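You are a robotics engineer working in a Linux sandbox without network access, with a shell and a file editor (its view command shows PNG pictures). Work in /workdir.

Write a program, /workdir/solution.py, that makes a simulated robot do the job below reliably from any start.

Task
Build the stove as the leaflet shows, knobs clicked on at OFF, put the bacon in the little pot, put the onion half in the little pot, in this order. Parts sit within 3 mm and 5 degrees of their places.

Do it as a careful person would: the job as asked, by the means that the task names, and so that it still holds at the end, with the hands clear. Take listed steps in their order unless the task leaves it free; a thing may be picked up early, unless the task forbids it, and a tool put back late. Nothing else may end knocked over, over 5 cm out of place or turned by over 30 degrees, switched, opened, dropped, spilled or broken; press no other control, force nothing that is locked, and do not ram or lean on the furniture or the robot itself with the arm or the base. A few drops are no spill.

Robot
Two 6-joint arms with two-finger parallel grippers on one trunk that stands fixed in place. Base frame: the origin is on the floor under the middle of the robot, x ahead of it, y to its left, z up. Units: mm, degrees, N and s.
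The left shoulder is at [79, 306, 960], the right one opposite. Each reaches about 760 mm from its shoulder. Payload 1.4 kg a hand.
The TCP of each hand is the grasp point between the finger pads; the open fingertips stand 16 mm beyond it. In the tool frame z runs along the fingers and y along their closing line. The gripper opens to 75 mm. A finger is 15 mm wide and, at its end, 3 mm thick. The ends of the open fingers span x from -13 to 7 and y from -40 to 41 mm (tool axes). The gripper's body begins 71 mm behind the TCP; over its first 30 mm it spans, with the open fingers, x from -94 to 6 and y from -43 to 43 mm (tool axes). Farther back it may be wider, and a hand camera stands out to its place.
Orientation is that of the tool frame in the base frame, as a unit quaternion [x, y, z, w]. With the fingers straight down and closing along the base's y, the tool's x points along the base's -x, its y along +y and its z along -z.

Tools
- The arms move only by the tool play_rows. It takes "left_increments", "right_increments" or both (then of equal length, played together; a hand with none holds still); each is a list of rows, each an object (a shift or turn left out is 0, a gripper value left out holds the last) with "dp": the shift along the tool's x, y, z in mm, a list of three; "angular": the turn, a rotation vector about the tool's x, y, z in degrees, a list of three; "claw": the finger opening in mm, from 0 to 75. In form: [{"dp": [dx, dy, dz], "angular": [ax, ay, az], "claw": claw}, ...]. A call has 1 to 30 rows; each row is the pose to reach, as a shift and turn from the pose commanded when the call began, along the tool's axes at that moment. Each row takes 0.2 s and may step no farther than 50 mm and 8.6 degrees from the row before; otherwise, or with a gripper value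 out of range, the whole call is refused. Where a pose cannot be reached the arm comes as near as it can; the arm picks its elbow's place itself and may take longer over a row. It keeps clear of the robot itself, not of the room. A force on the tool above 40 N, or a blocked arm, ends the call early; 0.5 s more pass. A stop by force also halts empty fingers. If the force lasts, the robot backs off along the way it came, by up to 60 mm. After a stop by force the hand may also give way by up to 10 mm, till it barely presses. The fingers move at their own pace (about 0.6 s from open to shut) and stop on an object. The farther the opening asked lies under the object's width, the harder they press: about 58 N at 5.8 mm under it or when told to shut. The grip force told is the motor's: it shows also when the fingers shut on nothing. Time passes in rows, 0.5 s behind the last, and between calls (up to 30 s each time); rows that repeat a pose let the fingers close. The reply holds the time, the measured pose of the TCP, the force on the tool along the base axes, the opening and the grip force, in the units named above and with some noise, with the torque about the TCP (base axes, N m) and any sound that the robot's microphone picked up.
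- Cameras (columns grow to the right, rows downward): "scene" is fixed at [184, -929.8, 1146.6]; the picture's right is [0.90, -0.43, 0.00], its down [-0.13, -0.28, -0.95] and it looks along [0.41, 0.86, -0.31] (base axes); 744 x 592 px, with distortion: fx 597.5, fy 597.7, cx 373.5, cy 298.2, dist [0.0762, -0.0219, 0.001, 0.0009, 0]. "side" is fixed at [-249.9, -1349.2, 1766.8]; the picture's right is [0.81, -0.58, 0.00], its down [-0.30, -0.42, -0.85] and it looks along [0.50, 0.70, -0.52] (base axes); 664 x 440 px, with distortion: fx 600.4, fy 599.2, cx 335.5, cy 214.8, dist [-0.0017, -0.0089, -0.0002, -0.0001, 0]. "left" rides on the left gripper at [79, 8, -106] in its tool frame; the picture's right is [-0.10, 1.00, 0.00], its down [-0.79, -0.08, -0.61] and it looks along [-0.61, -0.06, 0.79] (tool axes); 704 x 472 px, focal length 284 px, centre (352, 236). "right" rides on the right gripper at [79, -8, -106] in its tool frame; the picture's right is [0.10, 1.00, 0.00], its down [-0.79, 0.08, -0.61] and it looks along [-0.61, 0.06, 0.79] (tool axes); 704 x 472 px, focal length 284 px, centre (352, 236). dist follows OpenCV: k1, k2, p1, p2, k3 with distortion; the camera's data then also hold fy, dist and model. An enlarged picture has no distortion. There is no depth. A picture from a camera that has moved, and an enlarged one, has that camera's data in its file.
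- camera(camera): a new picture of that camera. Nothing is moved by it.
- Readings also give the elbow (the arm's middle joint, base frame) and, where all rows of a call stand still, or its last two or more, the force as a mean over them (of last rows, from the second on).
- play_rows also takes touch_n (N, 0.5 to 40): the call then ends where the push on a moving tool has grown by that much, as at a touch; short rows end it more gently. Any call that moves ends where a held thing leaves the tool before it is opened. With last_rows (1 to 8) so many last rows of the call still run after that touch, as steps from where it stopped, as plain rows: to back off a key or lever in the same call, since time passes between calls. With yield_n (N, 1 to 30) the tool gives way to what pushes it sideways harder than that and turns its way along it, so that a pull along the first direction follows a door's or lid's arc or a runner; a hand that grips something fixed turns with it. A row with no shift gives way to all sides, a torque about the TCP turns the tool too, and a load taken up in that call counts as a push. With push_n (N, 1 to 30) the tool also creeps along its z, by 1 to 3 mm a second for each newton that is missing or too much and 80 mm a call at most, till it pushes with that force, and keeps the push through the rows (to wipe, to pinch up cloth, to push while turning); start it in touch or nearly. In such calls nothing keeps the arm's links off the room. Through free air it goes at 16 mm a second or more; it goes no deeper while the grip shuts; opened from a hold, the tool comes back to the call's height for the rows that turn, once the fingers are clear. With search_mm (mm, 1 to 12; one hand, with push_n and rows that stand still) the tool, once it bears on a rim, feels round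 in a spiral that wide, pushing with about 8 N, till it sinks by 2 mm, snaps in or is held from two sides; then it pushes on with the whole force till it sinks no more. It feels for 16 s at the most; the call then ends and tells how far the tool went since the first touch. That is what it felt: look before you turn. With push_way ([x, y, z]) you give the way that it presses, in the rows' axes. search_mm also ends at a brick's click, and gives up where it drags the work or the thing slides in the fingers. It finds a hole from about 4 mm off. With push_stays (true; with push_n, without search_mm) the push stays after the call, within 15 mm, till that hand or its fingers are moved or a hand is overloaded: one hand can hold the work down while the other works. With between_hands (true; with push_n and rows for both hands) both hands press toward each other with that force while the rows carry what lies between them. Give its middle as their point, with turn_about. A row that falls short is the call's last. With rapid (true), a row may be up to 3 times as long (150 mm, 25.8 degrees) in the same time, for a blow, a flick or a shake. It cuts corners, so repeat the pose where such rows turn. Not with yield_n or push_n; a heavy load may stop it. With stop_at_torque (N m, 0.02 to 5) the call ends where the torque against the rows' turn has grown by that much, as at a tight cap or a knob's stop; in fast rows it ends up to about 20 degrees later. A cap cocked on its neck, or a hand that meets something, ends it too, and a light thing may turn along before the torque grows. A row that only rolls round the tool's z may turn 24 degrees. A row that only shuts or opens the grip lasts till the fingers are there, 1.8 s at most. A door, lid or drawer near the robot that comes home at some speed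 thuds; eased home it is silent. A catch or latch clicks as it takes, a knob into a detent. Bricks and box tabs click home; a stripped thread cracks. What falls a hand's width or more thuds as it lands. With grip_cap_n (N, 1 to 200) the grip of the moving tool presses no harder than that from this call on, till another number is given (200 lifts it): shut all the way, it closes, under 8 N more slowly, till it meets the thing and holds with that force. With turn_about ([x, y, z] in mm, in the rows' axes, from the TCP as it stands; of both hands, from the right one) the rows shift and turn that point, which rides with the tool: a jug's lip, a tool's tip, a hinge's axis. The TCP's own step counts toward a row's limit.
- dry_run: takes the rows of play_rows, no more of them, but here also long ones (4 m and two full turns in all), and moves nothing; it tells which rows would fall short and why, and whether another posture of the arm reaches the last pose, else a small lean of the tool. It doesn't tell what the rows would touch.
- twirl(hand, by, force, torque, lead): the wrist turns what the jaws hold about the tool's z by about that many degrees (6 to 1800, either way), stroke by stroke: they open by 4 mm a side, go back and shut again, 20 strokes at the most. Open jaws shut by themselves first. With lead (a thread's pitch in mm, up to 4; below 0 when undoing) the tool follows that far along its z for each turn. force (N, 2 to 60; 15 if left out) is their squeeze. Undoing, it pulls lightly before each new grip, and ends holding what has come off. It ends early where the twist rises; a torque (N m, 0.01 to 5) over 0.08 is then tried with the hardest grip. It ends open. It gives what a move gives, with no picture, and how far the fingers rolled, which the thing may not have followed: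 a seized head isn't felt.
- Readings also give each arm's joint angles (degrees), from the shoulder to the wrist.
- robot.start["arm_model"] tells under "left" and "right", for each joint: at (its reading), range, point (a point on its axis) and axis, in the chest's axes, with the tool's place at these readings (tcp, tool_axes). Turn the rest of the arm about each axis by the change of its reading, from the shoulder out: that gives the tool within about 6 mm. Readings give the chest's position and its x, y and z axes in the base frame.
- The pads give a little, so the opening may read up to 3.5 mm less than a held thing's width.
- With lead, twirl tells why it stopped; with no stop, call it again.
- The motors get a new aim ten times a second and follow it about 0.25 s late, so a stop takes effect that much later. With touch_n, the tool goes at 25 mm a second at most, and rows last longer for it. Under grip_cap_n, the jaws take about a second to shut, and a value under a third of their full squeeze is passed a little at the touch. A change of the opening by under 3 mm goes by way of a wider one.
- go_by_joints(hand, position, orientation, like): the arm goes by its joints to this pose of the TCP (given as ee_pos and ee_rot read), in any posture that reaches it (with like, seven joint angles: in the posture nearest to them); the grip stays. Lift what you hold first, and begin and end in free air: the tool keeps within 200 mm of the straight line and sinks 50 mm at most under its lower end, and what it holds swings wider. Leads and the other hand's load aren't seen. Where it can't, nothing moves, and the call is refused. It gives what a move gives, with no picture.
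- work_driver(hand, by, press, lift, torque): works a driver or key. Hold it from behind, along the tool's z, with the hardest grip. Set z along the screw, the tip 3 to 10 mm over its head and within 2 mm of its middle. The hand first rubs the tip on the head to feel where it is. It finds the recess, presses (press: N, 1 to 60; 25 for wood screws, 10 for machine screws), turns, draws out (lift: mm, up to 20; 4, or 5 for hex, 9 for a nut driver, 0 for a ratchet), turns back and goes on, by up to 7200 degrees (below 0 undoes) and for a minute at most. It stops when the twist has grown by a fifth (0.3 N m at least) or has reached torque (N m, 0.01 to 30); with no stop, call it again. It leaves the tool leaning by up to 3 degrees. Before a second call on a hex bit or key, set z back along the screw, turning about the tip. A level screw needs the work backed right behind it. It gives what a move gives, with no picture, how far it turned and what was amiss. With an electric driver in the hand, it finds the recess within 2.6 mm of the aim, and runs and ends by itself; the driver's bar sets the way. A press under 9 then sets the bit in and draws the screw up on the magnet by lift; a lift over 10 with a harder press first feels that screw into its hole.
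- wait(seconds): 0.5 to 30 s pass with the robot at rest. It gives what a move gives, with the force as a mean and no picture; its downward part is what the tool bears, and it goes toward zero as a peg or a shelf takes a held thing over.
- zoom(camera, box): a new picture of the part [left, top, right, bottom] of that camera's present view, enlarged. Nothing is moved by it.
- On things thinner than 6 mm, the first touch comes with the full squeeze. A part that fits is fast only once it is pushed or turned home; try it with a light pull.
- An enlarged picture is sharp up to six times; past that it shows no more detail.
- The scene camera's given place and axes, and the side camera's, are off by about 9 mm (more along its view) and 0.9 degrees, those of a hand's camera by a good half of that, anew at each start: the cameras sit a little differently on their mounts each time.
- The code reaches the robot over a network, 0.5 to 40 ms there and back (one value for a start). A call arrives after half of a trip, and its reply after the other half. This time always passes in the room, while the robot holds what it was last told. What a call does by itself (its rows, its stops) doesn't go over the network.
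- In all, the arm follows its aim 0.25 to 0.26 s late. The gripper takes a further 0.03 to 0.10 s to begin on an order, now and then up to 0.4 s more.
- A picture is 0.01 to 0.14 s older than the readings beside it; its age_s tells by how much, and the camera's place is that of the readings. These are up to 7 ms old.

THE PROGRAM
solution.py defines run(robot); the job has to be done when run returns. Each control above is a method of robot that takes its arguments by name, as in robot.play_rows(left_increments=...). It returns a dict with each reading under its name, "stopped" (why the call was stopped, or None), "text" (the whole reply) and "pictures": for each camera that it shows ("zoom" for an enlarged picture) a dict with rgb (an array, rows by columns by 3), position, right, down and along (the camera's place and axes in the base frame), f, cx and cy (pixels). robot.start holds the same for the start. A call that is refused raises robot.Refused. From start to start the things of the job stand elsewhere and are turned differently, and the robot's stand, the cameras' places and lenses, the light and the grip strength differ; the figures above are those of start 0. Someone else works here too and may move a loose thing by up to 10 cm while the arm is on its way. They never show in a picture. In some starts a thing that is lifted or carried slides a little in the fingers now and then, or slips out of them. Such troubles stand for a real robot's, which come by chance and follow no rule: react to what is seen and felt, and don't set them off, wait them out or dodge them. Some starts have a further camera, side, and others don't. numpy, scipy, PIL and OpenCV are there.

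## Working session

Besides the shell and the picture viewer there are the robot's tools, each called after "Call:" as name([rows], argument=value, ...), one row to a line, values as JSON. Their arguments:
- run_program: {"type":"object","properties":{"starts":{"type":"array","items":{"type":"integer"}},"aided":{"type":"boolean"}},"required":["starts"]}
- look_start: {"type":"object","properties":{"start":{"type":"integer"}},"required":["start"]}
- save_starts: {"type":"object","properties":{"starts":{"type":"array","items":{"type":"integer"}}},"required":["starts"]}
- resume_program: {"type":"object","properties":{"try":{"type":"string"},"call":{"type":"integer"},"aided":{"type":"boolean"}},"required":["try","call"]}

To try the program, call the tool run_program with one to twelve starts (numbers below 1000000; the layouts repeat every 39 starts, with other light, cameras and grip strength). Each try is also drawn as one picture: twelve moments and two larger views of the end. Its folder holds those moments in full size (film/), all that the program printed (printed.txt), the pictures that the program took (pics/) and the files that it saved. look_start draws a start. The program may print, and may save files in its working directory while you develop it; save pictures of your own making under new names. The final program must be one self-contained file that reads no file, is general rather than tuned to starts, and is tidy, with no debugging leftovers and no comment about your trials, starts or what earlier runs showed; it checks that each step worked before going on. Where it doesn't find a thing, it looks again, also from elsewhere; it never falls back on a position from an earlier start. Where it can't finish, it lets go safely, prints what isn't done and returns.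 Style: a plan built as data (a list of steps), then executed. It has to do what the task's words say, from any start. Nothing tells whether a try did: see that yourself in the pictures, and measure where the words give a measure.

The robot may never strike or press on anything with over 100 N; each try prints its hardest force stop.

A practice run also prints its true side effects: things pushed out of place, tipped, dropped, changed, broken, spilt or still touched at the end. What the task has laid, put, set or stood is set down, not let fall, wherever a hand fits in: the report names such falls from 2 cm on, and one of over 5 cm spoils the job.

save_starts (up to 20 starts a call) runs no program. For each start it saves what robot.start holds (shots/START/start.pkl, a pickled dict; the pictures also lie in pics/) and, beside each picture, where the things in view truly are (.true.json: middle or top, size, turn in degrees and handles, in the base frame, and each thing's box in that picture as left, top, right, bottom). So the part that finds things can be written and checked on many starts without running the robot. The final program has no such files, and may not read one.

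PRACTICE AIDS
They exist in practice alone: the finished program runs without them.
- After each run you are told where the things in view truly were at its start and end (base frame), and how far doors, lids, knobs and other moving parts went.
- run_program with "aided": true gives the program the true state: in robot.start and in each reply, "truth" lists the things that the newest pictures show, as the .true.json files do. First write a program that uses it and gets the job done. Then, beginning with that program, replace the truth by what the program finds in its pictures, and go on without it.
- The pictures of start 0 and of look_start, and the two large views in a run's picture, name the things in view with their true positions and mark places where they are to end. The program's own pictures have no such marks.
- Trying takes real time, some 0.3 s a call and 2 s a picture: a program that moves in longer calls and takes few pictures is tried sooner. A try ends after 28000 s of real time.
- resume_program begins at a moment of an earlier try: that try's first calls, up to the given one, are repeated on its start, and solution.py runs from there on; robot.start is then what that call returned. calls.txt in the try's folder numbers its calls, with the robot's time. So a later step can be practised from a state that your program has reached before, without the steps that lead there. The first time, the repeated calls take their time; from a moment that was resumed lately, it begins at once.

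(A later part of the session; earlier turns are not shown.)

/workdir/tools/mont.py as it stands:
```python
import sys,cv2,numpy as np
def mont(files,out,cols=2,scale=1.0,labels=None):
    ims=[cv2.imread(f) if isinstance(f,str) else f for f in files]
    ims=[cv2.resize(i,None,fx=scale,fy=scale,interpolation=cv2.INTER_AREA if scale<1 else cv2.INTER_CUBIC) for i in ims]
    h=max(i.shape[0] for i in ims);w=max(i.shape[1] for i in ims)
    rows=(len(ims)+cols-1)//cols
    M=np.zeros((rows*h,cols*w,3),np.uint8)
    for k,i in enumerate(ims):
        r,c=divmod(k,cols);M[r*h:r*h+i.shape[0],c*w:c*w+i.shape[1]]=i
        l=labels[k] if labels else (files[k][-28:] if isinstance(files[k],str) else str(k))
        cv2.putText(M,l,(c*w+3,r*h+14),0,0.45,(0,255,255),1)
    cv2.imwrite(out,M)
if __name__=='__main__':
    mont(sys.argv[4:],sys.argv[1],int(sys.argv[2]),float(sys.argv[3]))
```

```bash
cd /workdir && P=runs/042_start275/pics && python tools/mont.py view/m275.png 2 0.9 $P/300_zoom.png $P/304_zoom.png $P/308_left.png $P/316_left.png $P/319_zoom.png $P/321_zoom.png; cat tools/endchk.py | head -30; cat tools/slides.py | head -40
```

```text
"""end state by the last truths that the aided looks logged"""
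exec(open('/workdir/dev/load.py').read())
for d in sorted(sum((glob.glob(f'/workdir/runs/{p}') for p in sys.argv[1:]),[])):
    run=d.split('/')[-1]; L=getlog(run); out=[]
    T=L['looks'][-1]['truth'] or []
    st=[t for t in T if t['name']=='table stove']; p=[t for t in T if t['name']=='little pot']
    if st and p:
        S=pose(rot_z(st[0]['yaw']),(*st[0]['centre'][:2],792)); off=carry(inverse(S),p[0]['centre'])[:2]-BURNERS[1]
        print(run,'pot',off,'%.1f'%length(off),'yaw',wrap(p[0]['yaw']-st[0]['yaw'],180))
import re,glob,sys,numpy as np,collections
n=collections.Counter(); 
for f in sorted(sum([glob.glob(f'/workdir/runs/{p}/dbg.txt') for p in sys.argv[1:]],[])):
    first=False; leg=''
    for l in open(f):
        if l.startswith(' leg'): leg=re.search(r'tilt (\S+)',l).group(1)
        if 'gripped' in l: first=True; g=l.split()[1]
        if ' in hand #' in l:
            m=re.search(r'#(\d+) (\D+) (\S+) (\d+) \[(.*?)\]',l); d=np.array(m.group(5).split(),float)
            n[m.group(2)]+=first
            if first and (np.hypot(d[0],d[2])>2.5 or abs(d[4])>8): print(f.split('/')[3],m.group(1),m.group(2),'tilt',leg,'w',g,'score',m.group(3),d)
            first=False
print(n)
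```

View /workdir/view/m275.png

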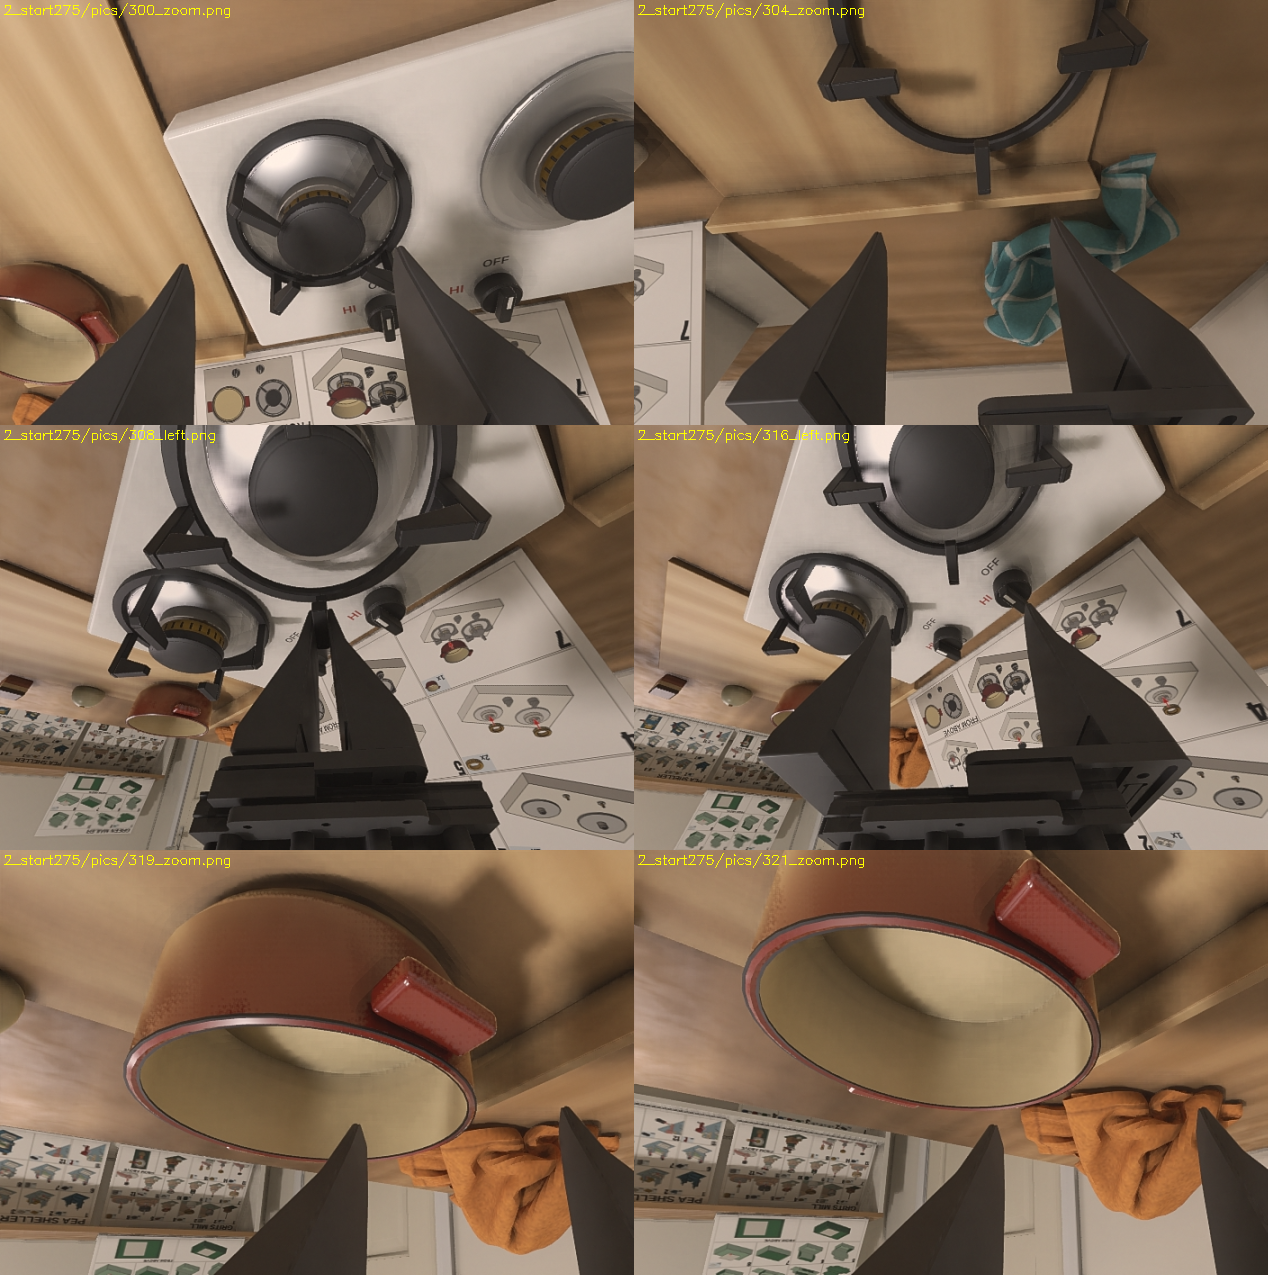

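```bash
cd /workdir && grep -l "left the tool" runs/*/printed.txt runs/*/dbg.txt 2>/dev/null | cut -d/ -f2 | sort -u | while read r; do echo "== $r"; cat runs/$r/printed.txt | cut -c1-130 | head -12; [ -f runs/$r/dbg.txt ] && grep -B4 -A6 "left the tool" runs/$r/dbg.txt | grep -E "leg |gripped|TROUBLE|candidate|examine|inspect" | cut -c1-170 | head -14; done; ls runs | cut -d_ -f1 | uniq -c | tail -18
```

```text
== 015_start12
the left arm was stopped: stopped in row 10 (left hand): the held thing left the tool; the commanded pose is now the measured one
the fingers did not get round the pan support
the fingers did not get round the pan support
the bacon is not where it was
the bacon is not where it was
row 1 steps farther than a row can; nothing moved
not done: put the bacon in the little pot
not done: put the onion half in the little pot
 leg brass ring left 4.68 tilt 8.00 final True [ 46.85  27.58 123.87  21.76  84.23 -32.71] [12.42 41.03 84.28 47.52 90.2   2.56]
   gripped 50.20 50 51.60 [-1.61  1.53 -0.95  0.79  0.66 -0.45]
TROUBLE the left arm was stopped: stopped in row 10 (left hand): the held thing left the tool; the commanded pose is now the measured one
 leg brass ring left 5.55 tilt 16.00 final True [ 44.61  22.67 132.46   9.38  84.53 -14.44] [12.58 33.8  96.55 34.49 90.6   2.67]
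   inspect #25 brass ring 0.68 266 [ 9.17 -3.13 -0.4   0.46 -0.19  0.  ] lean 0.34 z 744.87
 leg brass ring left 5.69 tilt 16.00 final True [ 43.91  24.42 129.59  11.7   82.16 -24.96] [12.58 33.8  96.55 34.49 90.6   2.67]
== 015_start9
the left arm was stopped: stopped in row 9 (left hand): the held thing left the tool; the commanded pose is now the measured one
 leg brass ring left 4.35 tilt 8.00 final True [62.77 51.43 78.86 41.14 89.66  2.81] [12.44 49.91 67.22 55.65 88.81 -7.46]
   gripped 49.90 50 52.30 [ 0.14  0.16  0.2   0.04 -0.33 -0.28]
TROUBLE the left arm was stopped: stopped in row 9 (left hand): the held thing left the tool; the commanded pose is now the measured one
 leg brass ring left 5.17 tilt 8.00 final True [62.77 51.43 78.86 41.14 89.66  2.81] [12.44 49.91 67.22 55.65 88.81 -7.46]
   inspect #25 brass ring 0.64 270 [ 1.46 -3.7   0.02  0.23  0.33  0.  ] lean 0.63 z 749.37
 leg brass ring left 4.23 tilt 8.00 final True [62.74 52.65 76.53 42.61 89.46  2.81] [12.44 49.91 67.22 55.65 88.81 -7.46]
== 017_start12
the left arm did not get there: stopped in row 10 (left hand): the held thing left the tool; the commanded pose is now the measure
the little pot does not sit right
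   inspect #41 pan support 0.75 416 [ 0.65  0.99 -0.56  0.37 -0.25 -0.01] lean 0.52 z 751.21
 leg pan support left 1.00 tilt 8.00 final True [-28.    38.45  96.38  37.97  93.52  18.75] [ 30.93  42.57  78.85  51.48  87.6  -13.73]
   gripped 6.90 6.40 51.30 [-0.23  1.1   0.39  0.12  0.07 -0.29]
TROUBLE the left arm did not get there: stopped in row 10 (left hand): the held thing left the tool; the commanded pose is now the measured one
 leg pan support left 3.13 tilt 22.00 final True [-30.36  46.54  82.91  29.69  97.06  15.22] [ 32.53  52.96  61.3   44.84  84.95 -11.24]
   inspect #42 pan support 0.73 234 [-7.03 -7.62 -0.31 -0.11  0.13 -1.39] lean 0.37 z 750.90
 leg pan support left 1.30 tilt 22.00 final True [-29.92  44.7   86.34  28.18  96.67  14.34] [ 32.53  52.96  61.3   44.84  84.95 -11.24]
   gripped 6.90 6.40 51.90 [ 1.17 -0.66 -0.76 -0.33 -0.51 -0.54]
== 017_start4
the left arm did not get there: stopped in row 11 (left hand): the held thing left the tool; the commanded pose is now the measure
the right arm did not get there: out of reach
   inspect #46 little pot 0.64 347 [-1.78 -0.04 -2.08 -0.2   0.84  0.55] lean 0.38 z 754.91
 leg little pot left 2.77 tilt 33.00 final True [ 48.68  57.78  61.36  35.11 109.16  34.55] [ 19.44  46.15  63.1   40.41  78.49 -17.62]
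   gripped 4.70 3.50 60.10 [-0.18 -1.7   0.47 -0.41  0.02  0.11]
TROUBLE the left arm did not get there: stopped in row 11 (left hand): the held thing left the tool; the commanded pose is now the measured one
 leg little pot left 7.03 tilt 33.00 final True [46.82 46.78 82.91 18.52 93.05  6.43] [ 14.44  48.42  57.7   54.83  62.97 -51.04]
   inspect #47 little pot 0.68 320 [-3.91 -8.03 -0.06  0.04  0.16  3.85] lean 0.54 z 754.85
 leg little pot left 4.82 tilt 33.00 final True [48.14 48.63 79.34 20.75 95.72 10.87] [ 14.44  48.42  57.7   54.83  62.97 -51.04]
   gripped 3.70 3.50 59.70 [ 0.77  0.2   0.5   0.07 -0.59  0.34]
== 024_start1
the right arm did not get there: stopped in row 11 (right hand): the held thing left the tool; the commanded pose is now the measu
the little pot is not where it was
no hold on the little pot was found
the fingers did not get round the little pot
the little pot does not sit right
the little pot is not where it was
not done: put the little pot on the right support
not done: put the bacon in the little pot
not done: put the onion half in the little pot
not done: see that the little pot still sits right
   gripped 5.00 3.50 50.30 [ 0.4   0.04 -0.54  0.15 -0.21  0.  ]
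TROUBLE the right arm did not get there: stopped in row 11 (right hand): the held thing left the tool; the commanded pose is now the measured one
 leg little pot right 8.63 tilt 47.00 final True [  7.25  39.84 100.09  12.62 128.82  48.81] [25.99 54.41 54.62 25.76 79.69 -9.54]
   inspect #47 little pot 0.12 317 [ 12.03 -11.66   6.16  -2.76  -3.81   1.49] lean 4.34 z 758.40
TROUBLE the little pot is not where it was
candidate little pot [ 604.99 -246.98  747.16] 0.35 0.46 [ 599.02 -250.34  751.94] 0.09 -52.51
candidate little pot [ 524.99 -156.98  747.16] 0.12 0.17 [ 523.61 -139.73  746.63] 0.52 126.31
candidate little pot [ 519.99 -236.98  747.16] 0.12 0.10 [ 538.8  -236.51  747.25] 0.09 90.84
== 024_start3
the little pot does not show in the hand
the left arm did not get there: stopped in row 13 (left hand): the held thing left the tool; the commanded pose is now the measure
the little pot does not sit right
   inspect #50 little pot 0.59 313 [ -0.14   0.86  -0.27  -0.63   0.08 -82.4 ] lean 0.58 z 750.46
 leg little pot left 5.32 tilt 41.00 final True [32.62 66.42 49.08 24.54 90.67  0.71] [  0.97  36.68  80.89  28.19  66.75 -30.06]
   gripped 4.70 3.50 60.50 [ 0.8  -2.07 -0.33 -0.94  0.03 -0.55]
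TROUBLE the left arm did not get there: stopped in row 13 (left hand): the held thing left the tool; the commanded pose is now the measured one
 leg little pot left 9.63 tilt 41.00 final True [ 39.98  62.3   56.71  22.96  75.9  -16.63] [  7.03  27.14  94.08  36.42  54.99 -54.05]
   inspect #51 little pot 0.63 253 [ 4.43 10.01 -1.19 -0.02 -0.09 16.51] lean 0.50 z 749.27
 leg little pot left 8.16 tilt 41.00 final True [41.66 64.5  53.09 22.32 87.55 -2.48] [  7.03  27.14  94.08  36.42  54.99 -54.05]
   gripped 3.70 3.50 59.80 [ 1.45 -0.45 -0.92  0.34 -0.72  0.63]
== 024_start4
the left arm did not get there: stopped in row 11 (left hand): the held thing left the tool; the commanded pose is now the measure
the little pot does not sit right
the little pot does not sit right
   inspect #24 alloy base 0.77 283 [ 0.39 -2.68 -0.49  0.14  0.63  0.  ] lean 0.18 z 751.36
 leg alloy base left 3.73 tilt 28.00 final True [-17.66  52.74  79.97  20.4   86.76  -6.98] [-0.78 54.14 65.69 32.97 89.56 -0.89]
   gripped 56.30 57 60.00 [-0.35 -0.52  0.39  0.03  0.07  0.33]
TROUBLE the left arm did not get there: stopped in row 11 (left hand): the held thing left the tool; the commanded pose is now the measured one
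 leg alloy base left 7.89 tilt 28.00 final True [-17.66  52.74  79.97  20.4   86.76  -6.98] [  2.38  59.39  54.96  44.96 108.4   38.63]
   inspect #25 alloy base 0.76 282 [ 3.39 -2.12  0.27  0.05 -0.02  0.  ] lean 0.20 z 751.63
 leg alloy base left 6.65 tilt 28.00 final True [-17.28  53.22  78.97  20.86  86.97  -6.67] [  2.38  59.39  54.96  44.96 108.4   38.63]
   gripped 55.90 57 59.50 [ 0.55 -0.04 -0.86  0.1  -0.07  0.18]
== 025_start6
the knob did not click
the black cover does not sit right
the right arm did not get there: stopped in row 23 (right hand): the arm was blocked; the commanded pose is now the measured one
the right arm did not get there: stopped in row 14 (right hand): the held thing left the tool; the commanded pose is now the measu
   inspect #54 little pot 0.65 292 [-4.34  4.13 -6.15 -0.42  1.05 -3.23] lean 0.69 z 749.62
 leg little pot right 5.69 tilt 53.00 final True [ -3.38  46.68  96.13 -12.91  75.79 -11.79] [23.98 54.63 58.35 15.89 77.82 -9.66]
   gripped 5.10 3.50 51.80 [ 1.08 -0.18  0.36  0.5  -0.08 -0.97]
TROUBLE the right arm did not get there: stopped in row 14 (right hand): the held thing left the tool; the commanded pose is now the measured one
candidate little pot [ 633.13 -264.93  749.99] 0.28 0.63 [ 625.91 -254.89  751.56] 0.45 -113.99
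candidate little pot [ 528.13 -239.93  749.99] 0.15 0.11 [ 513.31 -232.76  749.93] 0.19 89.81
candidate little pot [ 548.13 -319.93  749.99] 0.15 0.10 [ 538.13 -326.22  742.73] 0.33 160.17
candidate little pot [ 558.13 -339.93  742.42] 0.15 0.09 [ 565.51 -353.1   747.49] 4.54 15.77
 leg little pot right 9.79 tilt 47.00 final True [  1.64  43.5   95.19   5.03  59.62 -33.91] [ 30.36  52.77  56.65  31.65  62.61 -29.11]
== 027_start3
the left arm did not get there: stopped in row 11 (left hand): the held thing left the tool; the commanded pose is now the measure
 leg pan support left 1.81 tilt 8.00 final True [-42.45  51.46  71.34  51.99  96.93  48.34] [-4.16 47.6  68.62 58.62 95.54 42.08]
   gripped 6.80 6.40 60.20 [ 0.09  1.71  1.74  0.62  0.06 -0.35]
TROUBLE the left arm did not get there: stopped in row 11 (left hand): the held thing left the tool; the commanded pose is now the measured one
candidate pan support [420.63 630.61 749.61] 0.78 0.63 [416.06 627.67 753.25] 0.68 47.41
candidate pan support [440.63 415.61 795.41] 0.28 0.22 [475.39 382.96 749.26] 5.65 -2.09
candidate pan support [480.63 415.61 795.41] 0.27 0.13 [472.06 414.53 749.16] 1.72 30.11
candidate pan support [380.63 575.61 749.61] 0.26 0.09 [384.24 578.26 748.75] 0.34 34.32
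 leg pan support left 5.14 tilt 8.00 final True [-45.18  47.02  79.5   47.22  85.31 -42.59] [ -9.97  48.59  66.8   60.22  83.85 -53.19]
== 027_start4
the left arm did not get there: stopped in row 10 (left hand): the held thing left the tool; the commanded pose is now the measure
the left arm did not get there: stopped in row 11 (left hand): the held thing left the tool; the commanded pose is now the measure
   inspect #38 black cover 0.82 109 [ 1.28 -0.79  1.45  0.42 -0.04 -0.  ] lean 0.27 z 743.08
 leg black cover left 4.12 tilt 33.00 final True [ 19.2   23.3  140.01 -14.82  89.23  -0.62] [15.27 54.13 62.91 31.3  86.98 -4.14]
   gripped 54.60 56 59.30 [ 0.44 -0.8   0.23 -0.01 -0.42  0.13]
TROUBLE the left arm did not get there: stopped in row 10 (left hand): the held thing left the tool; the commanded pose is now the measured one
candidate black cover [397.51 203.77 743.33] 0.95 0.76 [394.01 200.94 744.06] 0.46 0.00
candidate black cover [312.51 393.77 743.33] 0.59 0.20 [307.09 386.15 743.28] 0.02 0.00
candidate black cover [627.51 188.77 800.33] 0.54 0.21 [655.87 187.5  795.31] 0.12 -0.00
candidate black cover [607.51 188.77 800.33] 0.52 0.20 [585.37 164.82 801.08] 0.05 0.00
 leg black cover left 9.31 tilt 33.00 final True [ 15.33  23.22 139.58 -14.    87.19  -3.91] [ 19.44  59.66  51.62  43.13 109.63  34.48]
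   gripped 5.10 3.50 60.00 [ 0.33  0.19 -1.05 -0.   -0.13 -0.42]
TROUBLE the left arm did not get there: stopped in row 11 (left hand): the held thing left the tool; the commanded pose is now the measured one
candidate little pot [472.51 -41.23 751.1 ] 0.30 0.54 [462.45 -41.24 754.27] 0.50 -92.78
candidate little pot [477.51 -76.23 751.1 ] 0.20 0.15 [468.7  -57.27 751.22] 0.80 31.50
candidate little pot [412.51  38.77 751.1 ] 0.16 0.13 [401.23  53.8  743.12] 0.04 165.09
== 027_start8
the left arm did not get there: stopped in row 9 (left hand): the held thing left the tool; the commanded pose is now the measured
the little pot does not sit right
   inspect #24 alloy base 0.79 282 [ 0.61  1.15 -0.86 -0.12 -0.16 -0.  ] lean 0.21 z 753.34
 leg alloy base left 4.82 tilt 22.00 final True [-10.94  19.67 136.11   2.72  89.83  -0.92] [17.55 54.71 62.19 41.71 90.9   2.84]
   gripped 57.30 57 57.70 [ 0.31  0.53  0.14 -0.13 -0.15  0.03]
TROUBLE the left arm did not get there: stopped in row 9 (left hand): the held thing left the tool; the commanded pose is now the measured one
candidate alloy base [386.62 363.46 754.54] 0.94 0.60 [383.49 362.56 753.26] 0.28 0.00
candidate alloy base [256.62 483.46 743.27] 0.58 0.12 [249.09 492.39 743.13] 0.17 -0.00
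candidate alloy base [496.62 263.46 795.27] 0.50 0.14 [482.18 268.35 794.99] 0.32 -0.00
candidate alloy base [251.62 613.46 743.27] 0.47 0.04 [260.   621.43 743.28] 0.05 0.00
 leg alloy base left 9.31 tilt 22.00 final True [-11.07  20.87 133.43   4.6   89.87  -1.06] [ 15.69  57.63  55.82  49.57  76.15 -36.71]
== 027_start9
the left arm did not get there: stopped in row 9 (left hand): the held thing left the tool; the commanded pose is now the measured
the little pot does not sit right
the little pot does not sit right
   inspect #43 pan support 0.68 371 [ 0.6   0.38  0.95  0.15 -0.28 -0.2 ] lean 0.39 z 752.69
 leg pan support left 0.98 tilt 8.00 final True [-24.75  49.4   76.06  47.62  86.83 -24.83] [ 29.11  51.96  61.27  59.7   87.26 -15.81]
   gripped 6.80 6.40 52.00 [-0.08 -0.08 -1.22 -0.13  0.12 -0.23]
TROUBLE the left arm did not get there: stopped in row 9 (left hand): the held thing left the tool; the commanded pose is now the measured one
candidate pan support [510.   495.28 751.12] 0.76 0.65 [511.46 493.85 753.27] 0.46 43.92
candidate pan support [415.   265.28 794.83] 0.32 0.27 [432.6  226.04 748.  ] 4.60 3.37
candidate pan support [475.   440.28 751.12] 0.22 0.07 [478.34 444.49 751.43] 0.43 14.71
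candidate pan support [420.   495.28 751.12] 0.22 0.13 [422.06 487.01 751.01] 0.33 1.28
 leg pan support left 4.51 tilt 33.00 final True [-23.7   48.57  81.68  19.57  77.03 -21.42] [ 29.88  51.36  66.53  30.61  81.28 -12.65]
== 028_start12
the stove is not where it was
the left arm did not get there: stopped in row 9 (left hand): the held thing left the tool; the commanded pose is now the measured
the little pot does not sit right
   inspect #27 alloy base 0.81 288 [ 1.11 -1.32  2.75  0.12 -0.04  0.  ] lean 0.37 z 750.27
 leg alloy base left 3.16 tilt 8.00 final True [-29.58  24.68 128.01  19.78  90.73   0.31] [12.58 52.05 67.55 53.18 90.01  2.54]
   gripped 56.10 57 51.90 [ 1.43  0.7  -0.4  -0.15 -0.08 -0.24]
TROUBLE the left arm did not get there: stopped in row 9 (left hand): the held thing left the tool; the commanded pose is now the measured one
candidate alloy base [320.   446.29 748.69] 0.92 0.66 [317.95 446.75 749.54] 0.09 0.00
candidate alloy base [380.   281.29 792.61] 0.44 0.14 [388.86 284.04 740.41] 0.10 -0.00
candidate alloy base [180.   506.29 740.61] 0.42 0.14 [171.65 513.   740.54] 0.11 0.00
candidate alloy base [180.   721.29 740.61] 0.42 0.06 [169.79 715.16 740.53] 0.04 0.00
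 leg alloy base left 6.22 tilt 0.00 final True [-29.72  32.81 115.85  32.08  90.32   0.29] [ 17.01  57.06  59.17  64.69  89.42 -53.04]
== 028_start2
the left arm did not get there: out of reach
the black cover does not sit right
the black cover does not sit right
the black cover does not sit right
the left arm did not get there: stopped in row 11 (left hand): the held thing left the tool; the commanded pose is now the measure
< truncated lines 174-281 >
...5 743.6 ] 0.14 0.00
candidate alloy base [251.82 588.3  743.64] 0.59 0.10 [248.99 590.98 743.68] 0.14 0.00
candidate alloy base [251.82 608.3  743.64] 0.59 0.08 [260.95 614.4  743.62] 0.03 0.00
 leg alloy base left 6.13 tilt 0.00 final True [-10.95  36.32 107.59  36.79  90.51  -0.95] [18.19 37.88 92.27 50.67 89.85 43.56]
== 034_start91
the left arm did not get there: stopped in row 10 (left hand): the held thing left the tool; the commanded pose is now the measure
   inspect #28 alloy base 0.80 282 [-1.01 -0.93  0.76  0.34 -0.1   0.  ] lean 0.10 z 741.12
 leg alloy base left 4.02 tilt 16.00 final True [ 50.22  35.62 110.43  17.85  89.83   0.39] [ 19.63  31.99 100.79  31.47  92.06   8.  ]
   gripped 56.80 57 60.00 [ 0.3   0.07 -0.57 -0.11 -0.24  0.45]
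TROUBLE the left arm did not get there: stopped in row 10 (left hand): the held thing left the tool; the commanded pose is now the measured one
candidate alloy base [310.    -1.87 741.38] 0.95 0.70 [312.24  -6.04 739.56] 0.37 0.00
candidate alloy base [370.   -56.87 793.38] 0.51 0.12 [374.58 -54.94 791.96] 0.50 -0.00
candidate alloy base [420.   -56.87 793.38] 0.47 0.09 [426.09 -61.64 793.1 ] 0.46 0.00
candidate alloy base [450.   -51.87 798.38] 0.46 0.11 [444.29 -50.35 799.95] 0.57 0.00
 leg alloy base left 8.38 tilt 8.00 final True [48.21 42.02 98.2  33.1  94.68 38.08] [ 21.22  38.33  89.45  46.25  84.59 -39.84]
== 036_start29
the brass ring is not where it was
the right arm did not get there: stopped in row 9 (right hand): the held thing left the tool; the commanded pose is now the measur
the fingers did not get round the black cover
the little pot does not sit right
the little pot does not sit right
the little pot does not sit right
the little pot does not show in the hand as it was taken
== 036_start36
the black cover is not where it was
the left arm did not get there: stopped in row 9 (left hand): the held thing left the tool; the commanded pose is now the measured
the little pot does not sit right
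== 037_start68
the left arm did not get there: stopped in row 10 (left hand): the held thing left the tool; the commanded pose is now the measure
the fingers did not get round the alloy base
the left arm did not get there: stopped in row 10 (left hand): the held thing left the tool; the commanded pose is now the measure
the right arm did not get there: stopped in row 11 (right hand): the held thing left the tool; the commanded pose is now the measu
the little pot does not sit right
the little pot does not sit right
   inspect #27 alloy base 0.81 258 [ 1.73 -0.17 -2.33  0.4  -0.25 -0.  ] lean 0.10 z 752.49
 leg alloy base left 7.11 tilt 41.00 final True [ -1.51  27.01 135.39 -22.74  95.91   6.4 ] [14.19 61.66 55.79 21.96 92.39  2.58]
   gripped 56.30 57 54.80 [ 0.06  0.   -0.67  0.06  0.17  0.34]
TROUBLE the left arm did not get there: stopped in row 10 (left hand): the held thing left the tool; the commanded pose is now the measured one
candidate alloy base [469.01 319.17 754.05] 0.95 0.62 [469.7 315.1 753. ] 0.31 0.00
candidate alloy base [694.01 209.17 795.85] 0.63 0.14 [695.85 205.97 795.7 ] 0.00 -0.00
candidate alloy base [749.01 189.17 743.85] 0.50 0.00 [749.01 189.17 743.85] 0.00 0.00
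candidate alloy base [544.01 219.17 795.85] 0.49 0.23 [541.92 220.71 748.25] 4.66 -0.27
 leg alloy base left 14.47 tilt 47.00 final True [ -0.7   29.07 138.31 -33.95  97.08   6.38] [  8.93  60.93  59.75  17.31  67.38 -22.9 ]
   gripped 6.70 6.40 55.30 [-0.2  -0.03 -1.04 -0.12  0.05 -0.31]
TROUBLE the left arm did not get there: stopped in row 10 (left hand): the held thing left the tool; the commanded pose is now the measured one
candidate pan support [674.01 434.17 754.05] 0.75 0.64 [673.62 433.93 753.66] 0.07 133.30
candidate pan support [574.01 214.17 796.7 ] 0.41 0.34 [598.15 168.1  747.19] 5.29 11.06
candidate pan support [764.01 499.17 754.05] 0.26 0.19 [770.51 496.14 749.64] 10.47 26.20
== 038_start167
the left arm did not get there: stopped in row 9 (left hand): the held thing left the tool; the commanded pose is now the measured
the black cover is not where it was
the little pot does not sit right
   inspect #24 alloy base 0.75 291 [-1.04  0.33 -0.44  0.06  0.64  0.  ] lean 0.44 z 739.08
 leg alloy base left 4.83 tilt 10.00 final True [-43.17  29.34 128.54  31.61  85.59  26.3 ] [-12.84  58.01  59.55  71.05  83.87  35.95]
   gripped 56.30 57 56.70 [ 0.08  1.75  0.22  0.49 -0.19 -0.2 ]
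TROUBLE the left arm did not get there: stopped in row 9 (left hand): the held thing left the tool; the commanded pose is now the measured one
candidate alloy base [245.   432.91 737.57] 0.96 0.68 [244.04 433.74 741.7 ] 11.18 -0.54
candidate alloy base [340.   412.91 789.57] 0.53 0.14 [339.5  419.29 789.05] 0.28 0.00
candidate alloy base [180.   567.91 737.57] 0.50 0.11 [174.93 577.87 736.97] 0.04 -0.00
candidate alloy base [340.   197.91 789.57] 0.45 0.09 [314.73 229.45 789.69] 0.13 0.00
 leg alloy base left 7.42 tilt 10.00 final True [-39.74  21.29 137.01  20.92  90.07  30.09] [ -1.44  59.21  57.2   72.62  95.06 -31.85]
== 038_start196
the left arm did not get there: stopped in row 9 (left hand): the held thing left the tool; the commanded pose is now the measured
the fingers did not get round the black cover
   inspect #22 alloy base 0.84 282 [ 0.69  1.56 -0.37  0.37 -0.13  0.  ] lean 0.08 z 740.19
 leg alloy base left 3.65 tilt 22.00 final True [ 27.96  30.13 123.89   6.1   96.11  16.89] [10.34 52.62 68.   38.62 90.05  0.61]
   gripped 56.50 57 49.60 [ 0.3  -0.24 -0.53  0.1  -0.12 -0.37]
TROUBLE the left arm did not get there: stopped in row 9 (left hand): the held thing left the tool; the commanded pose is now the measured one
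candidate alloy base [387.13 134.19 740.17] 0.95 0.66 [390.55 135.11 739.79] 0.31 -0.00
candidate alloy base [447.13  49.19 792.17] 0.44 0.10 [454.44  55.09 791.1 ] 0.12 0.00
candidate alloy base [472.13 -40.81 740.17] 0.43 0.83 [476.89 -37.01 745.47] 13.33 1.08
candidate alloy base [452.13 129.19 792.17] 0.43 0.09 [450.85 126.02 792.01] 0.52 0.00
 leg alloy base left 8.34 tilt 22.00 final True [ 28.38  30.73 123.01   6.21  96.46  17.19] [ 12.15  56.02  61.13  47.49 104.36  40.33]
== 039_start162
the brass ring does not sit right
the right arm did not get there: stopped in row 12 (right hand): the held thing left the tool; the commanded pose is now the measu
the pan support does not sit right
the little pot does not sit right
the little pot does not sit right
 leg black cover right 5.02 tilt 47.00 final True [-10.65  41.03 117.81 -25.52  89.62  -0.44] [32.43 59.14 60.26 13.84 91.71  1.9 ]
   gripped 54.80 56 51.90 [ 0.14  0.09  0.42 -0.31 -0.2   0.22]
TROUBLE the right arm did not get there: stopped in row 12 (right hand): the held thing left the tool; the commanded pose is now the measured one
candidate black cover [ 549.98 -409.59  739.66] 0.95 0.89 [ 545.58 -413.1   741.69] 0.45 0.00
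candidate black cover [614.98  -4.59 796.66] 0.57 0.37 [617.61   6.52 796.76] 0.15 -0.00
candidate black cover [ 379.98 -544.59  739.66] 0.38 0.03 [ 383.56 -557.05  739.72] 0.02 0.00
candidate black cover [ 429.98 -554.59  739.66] 0.33 0.09 [ 431.37 -564.53  739.71] 0.01 0.00
 leg black cover right 13.09 tilt 50.00 final True [-11.67  41.36 119.19 -29.49  96.42   5.45] [ 26.8   62.    55.62  17.55  65.09 -22.51]
== 039_start196
the left arm did not get there: stopped in row 9 (left hand): the held thing left the tool; the commanded pose is now the measured
the left arm did not get there: stopped in row 9 (left hand): the held thing left the tool; the commanded pose is now the measured
the brass ring does not sit right
the left arm did not get there: stopped in row 9 (left hand): the held thing left the tool; the commanded pose is now the measured
the left arm did not get there: stopped in row 13 (left hand): the held thing left the tool; the commanded pose is now the measure
the fingers did not get round the little pot
 leg alloy base left 3.70 tilt 22.00 final True [ 26.46  29.68 124.7    4.65  88.19  -3.14] [10.31 52.48 68.08 38.53 89.97  0.56]
   gripped 57.00 57 50.00 [-0.96  0.55 -0.6   0.09  0.72 -0.12]
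TROUBLE the left arm did not get there: stopped in row 9 (left hand): the held thing left the tool; the commanded pose is now the measured one
candidate alloy base [387.86 134.78 739.75] 0.95 0.64 [389.79 136.94 740.24] 0.17 0.00
candidate alloy base [447.86  54.78 791.75] 0.48 0.09 [454.8   55.34 791.75] 0.03 -0.00
candidate alloy base [447.86 129.78 791.75] 0.45 0.09 [450.61 126.32 791.42] 0.30 0.00
candidate alloy base [452.86  -0.22 791.75] 0.44 0.10 [458.85  -0.05 791.61] 0.24 -0.00
 leg alloy base left 7.88 tilt 22.00 final True [ 28.02  30.44 123.02   6.68  96.13  16.93] [ 12.13  55.8   61.35  47.28 104.29  40.28]
 leg brass ring left 4.81 tilt 22.00 final True [-5.94 59.5  65.97 33.74 87.8  -5.58] [ 12.06  55.09  59.9   49.42 104.27  40.26]
   gripped 50.10 51 49.60 [ 0.19  1.46  0.13  0.94 -0.15  0.63]
TROUBLE the left arm did not get there: stopped in row 9 (left hand): the held thing left the tool; the commanded pose is now the measured one
candidate brass ring [597.86 354.78 748.51] 0.96 0.70 [597.31 357.04 748.77] 0.38 -0.00
candidate brass ring [562.86 339.78 748.51] 0.38 0.20 [583.3  356.69 747.71] 1.05 -0.00
candidate brass ring [627.86 339.78 748.51] 0.29 0.27 [603.46 357.6  751.29] 0.51 0.00
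== 039_start197
the left arm did not get there: stopped in row 9 (left hand): the held thing left the tool; the commanded pose is now the measured
the alloy base is not where it was
the fingers did not close on the brass ring
the brass ring is not where it was
the brass ring does not sit right
the left arm did not get there: stopped in row 10 (left hand): the held thing left the tool; the commanded pose is now the measure
the little pot is not where it was
the little pot does not sit right
the left arm did not get there: out of reach
the left arm cannot move: it found no way there; nothing moved
   inspect #25 alloy base 0.70 295 [-10.15   5.08  -5.59   0.1    0.05   0.  ] lean 0.20 z 751.68
 leg alloy base left 38.41 tilt 0.00 final True [-20.71  32.04 115.75  32.74  89.8  -11.  ] [33.37 38.17 91.01 50.85 89.61 -1.75]
   gripped 57.10 57 60.00 [ 0.02  0.31  0.29 -0.33 -0.33 -0.36]
TROUBLE the left arm did not get there: stopped in row 9 (left hand): the held thing left the tool; the commanded pose is now the measured one
candidate alloy base [350.   419.52 758.16] 0.92 0.41 [348.26 417.81 756.37] 0.46 -0.00
candidate alloy base [495.   334.52 742.23] 0.54 0.68 [487.06 332.29 741.87] 0.18 0.00
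candidate alloy base [290.   324.52 794.23] 0.53 0.10 [293.07 323.77 793.47] 0.20 -0.00
candidate alloy base [455.   339.52 794.23] 0.52 0.09 [447.41 340.37 794.27] 0.20 0.02
 leg alloy base left 8.01 tilt 0.00 final True [-33.84  18.03 136.77  25.86  89.74  25.87] [28.34 35.85 95.06 49.29 89.45 43.23]
   inspect #49 brass ring 0.69 276 [-1.23 -1.08 -0.77 -0.18  0.57  0.01] lean 10.48 z 818.06
 leg brass ring left 2.51 tilt 8.00 final True [  3.09  26.06 107.28  50.23  90.27  27.99] [  6.88  16.42 120.36  35.81  89.92   1.93]
   gripped 50.30 51 60.10 [-0.14  0.26 -1.34 -0.06  0.05 -0.29]
TROUBLE the left arm did not get there: stopped in row 10 (left hand): the held thing left the tool; the commanded pose is now the measured one
candidate brass ring [370.   269.52 821.  ] 0.97 0.43 [373.28 268.56 820.21] 0.80 -0.00
== 040_start241
the left arm did not get there: stopped in row 11 (left hand): the held thing left the tool; the commanded pose is now the measure
   inspect #47 pan support 0.70 439 [ 1.2  -0.6  -0.62  0.56 -0.06 -0.31] lean 0.53 z 751.36
 leg pan support left 1.77 tilt 22.00 final True [-16.1   46.7   81.85  35.86 104.92  39.29] [ 24.12  48.48  68.89  42.88  82.3  -19.28]
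   gripped 6.80 6.40 53.30 [ 0.58  0.69 -1.09  0.24  0.05 -0.4 ]
TROUBLE the left arm did not get there: stopped in row 11 (left hand): the held thing left the tool; the commanded pose is now the measured one
candidate pan support [540.53 485.53 750.8 ] 0.73 0.56 [539.51 482.48 752.  ] 0.47 10.98
candidate pan support [465.53 270.53 793.69] 0.29 0.41 [484.45 230.71 746.77] 4.10 4.11
candidate pan support [485.53 475.53 750.8 ] 0.23 0.10 [481.08 478.56 750.59] 0.89 71.15
candidate pan support [435.53 435.53 750.8 ] 0.22 0.11 [429.04 442.64 750.94] 0.30 33.20
 leg pan support left 6.38 tilt 41.00 final True [-18.66  50.3   82.    13.73 114.27  29.64] [ 25.89  56.24  61.47  23.79  77.62 -14.34]
== 040_start250
the left arm did not get there: stopped in row 9 (left hand): the held thing left the tool; the commanded pose is now the measured
the black cover does not sit right
the left arm did not get there: stopped in row 12 (left hand): the held thing left the tool; the commanded pose is now the measure
   gripped 54.60 56 60.00 [ 0.04 -0.23  1.1  -0.31  0.31 -0.26]
TROUBLE the left arm did not get there: stopped in row 9 (left hand): the held thing left the tool; the commanded pose is now the measured one
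candidate black cover [ 400.   -143.77  749.27] 0.94 0.73 [ 399.96 -144.57  748.  ] 0.88 0.00
candidate black cover [420.    66.23 796.13] 0.63 0.00 [420.    66.23 796.13] 0.00 0.00
candidate black cover [445.    -8.77 791.13] 0.62 0.14 [443.76  -9.4  796.95] 0.07 -0.00
candidate black cover [520.    86.23 791.13] 0.54 0.13 [521.62  83.12 791.1 ] 0.04 -0.00
 leg black cover left 7.64 tilt 22.00 final True [53.32 66.9  49.1  42.83 90.65  3.23] [ 10.06  29.4  101.22  35.05  72.89 -47.15]
 leg pan support left 1.10 tilt 8.00 final True [-25.57  59.31  58.04  55.98  86.86 -23.85] [ 17.08  47.88  69.04  56.35  85.97 -26.91]
   gripped 6.80 6.40 60.00 [-0.3   0.36 -0.08  0.51  0.15  0.15]
TROUBLE the left arm did not get there: stopped in row 12 (left hand): the held thing left the tool; the commanded pose is now the measured one
candidate pan support [475.   521.23 749.18] 0.35 0.27 [473.54 521.19 752.36] 1.99 138.77
candidate pan support [495.   531.23 749.18] 0.33 0.22 [488.64 522.82 753.6 ] 1.65 25.30
candidate pan support [380.   456.23 749.18] 0.26 0.09 [386.57 450.92 748.31] 0.55 54.72
candidate pan support [400.   266.23 792.42] 0.25 0.23 [413.8  233.06 745.2 ] 7.48 13.58
== 042_start273
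the little pot is not where it was
the right arm did not get there: stopped in row 14 (right hand): the held thing left the tool; the commanded pose is now the measu
== 042_start275
the black cover does not sit right
the black cover does not sit right
the left arm did not get there: stopped in row 27 (left hand): the held thing left the tool; the commanded pose is now the measure
not done: put the little pot on the right support
not done: put the bacon in the little pot
not done: put the onion half in the little pot
not done: see that the little pot still sits right
      6 025
      1 026
      6 027
      6 028
      6 029
     10 030
      9 031
     10 032
     10 033
     10 034
     10 035
     10 036
      4 037
     10 038
      8 039
     12 040
     12 041
     12 042
```

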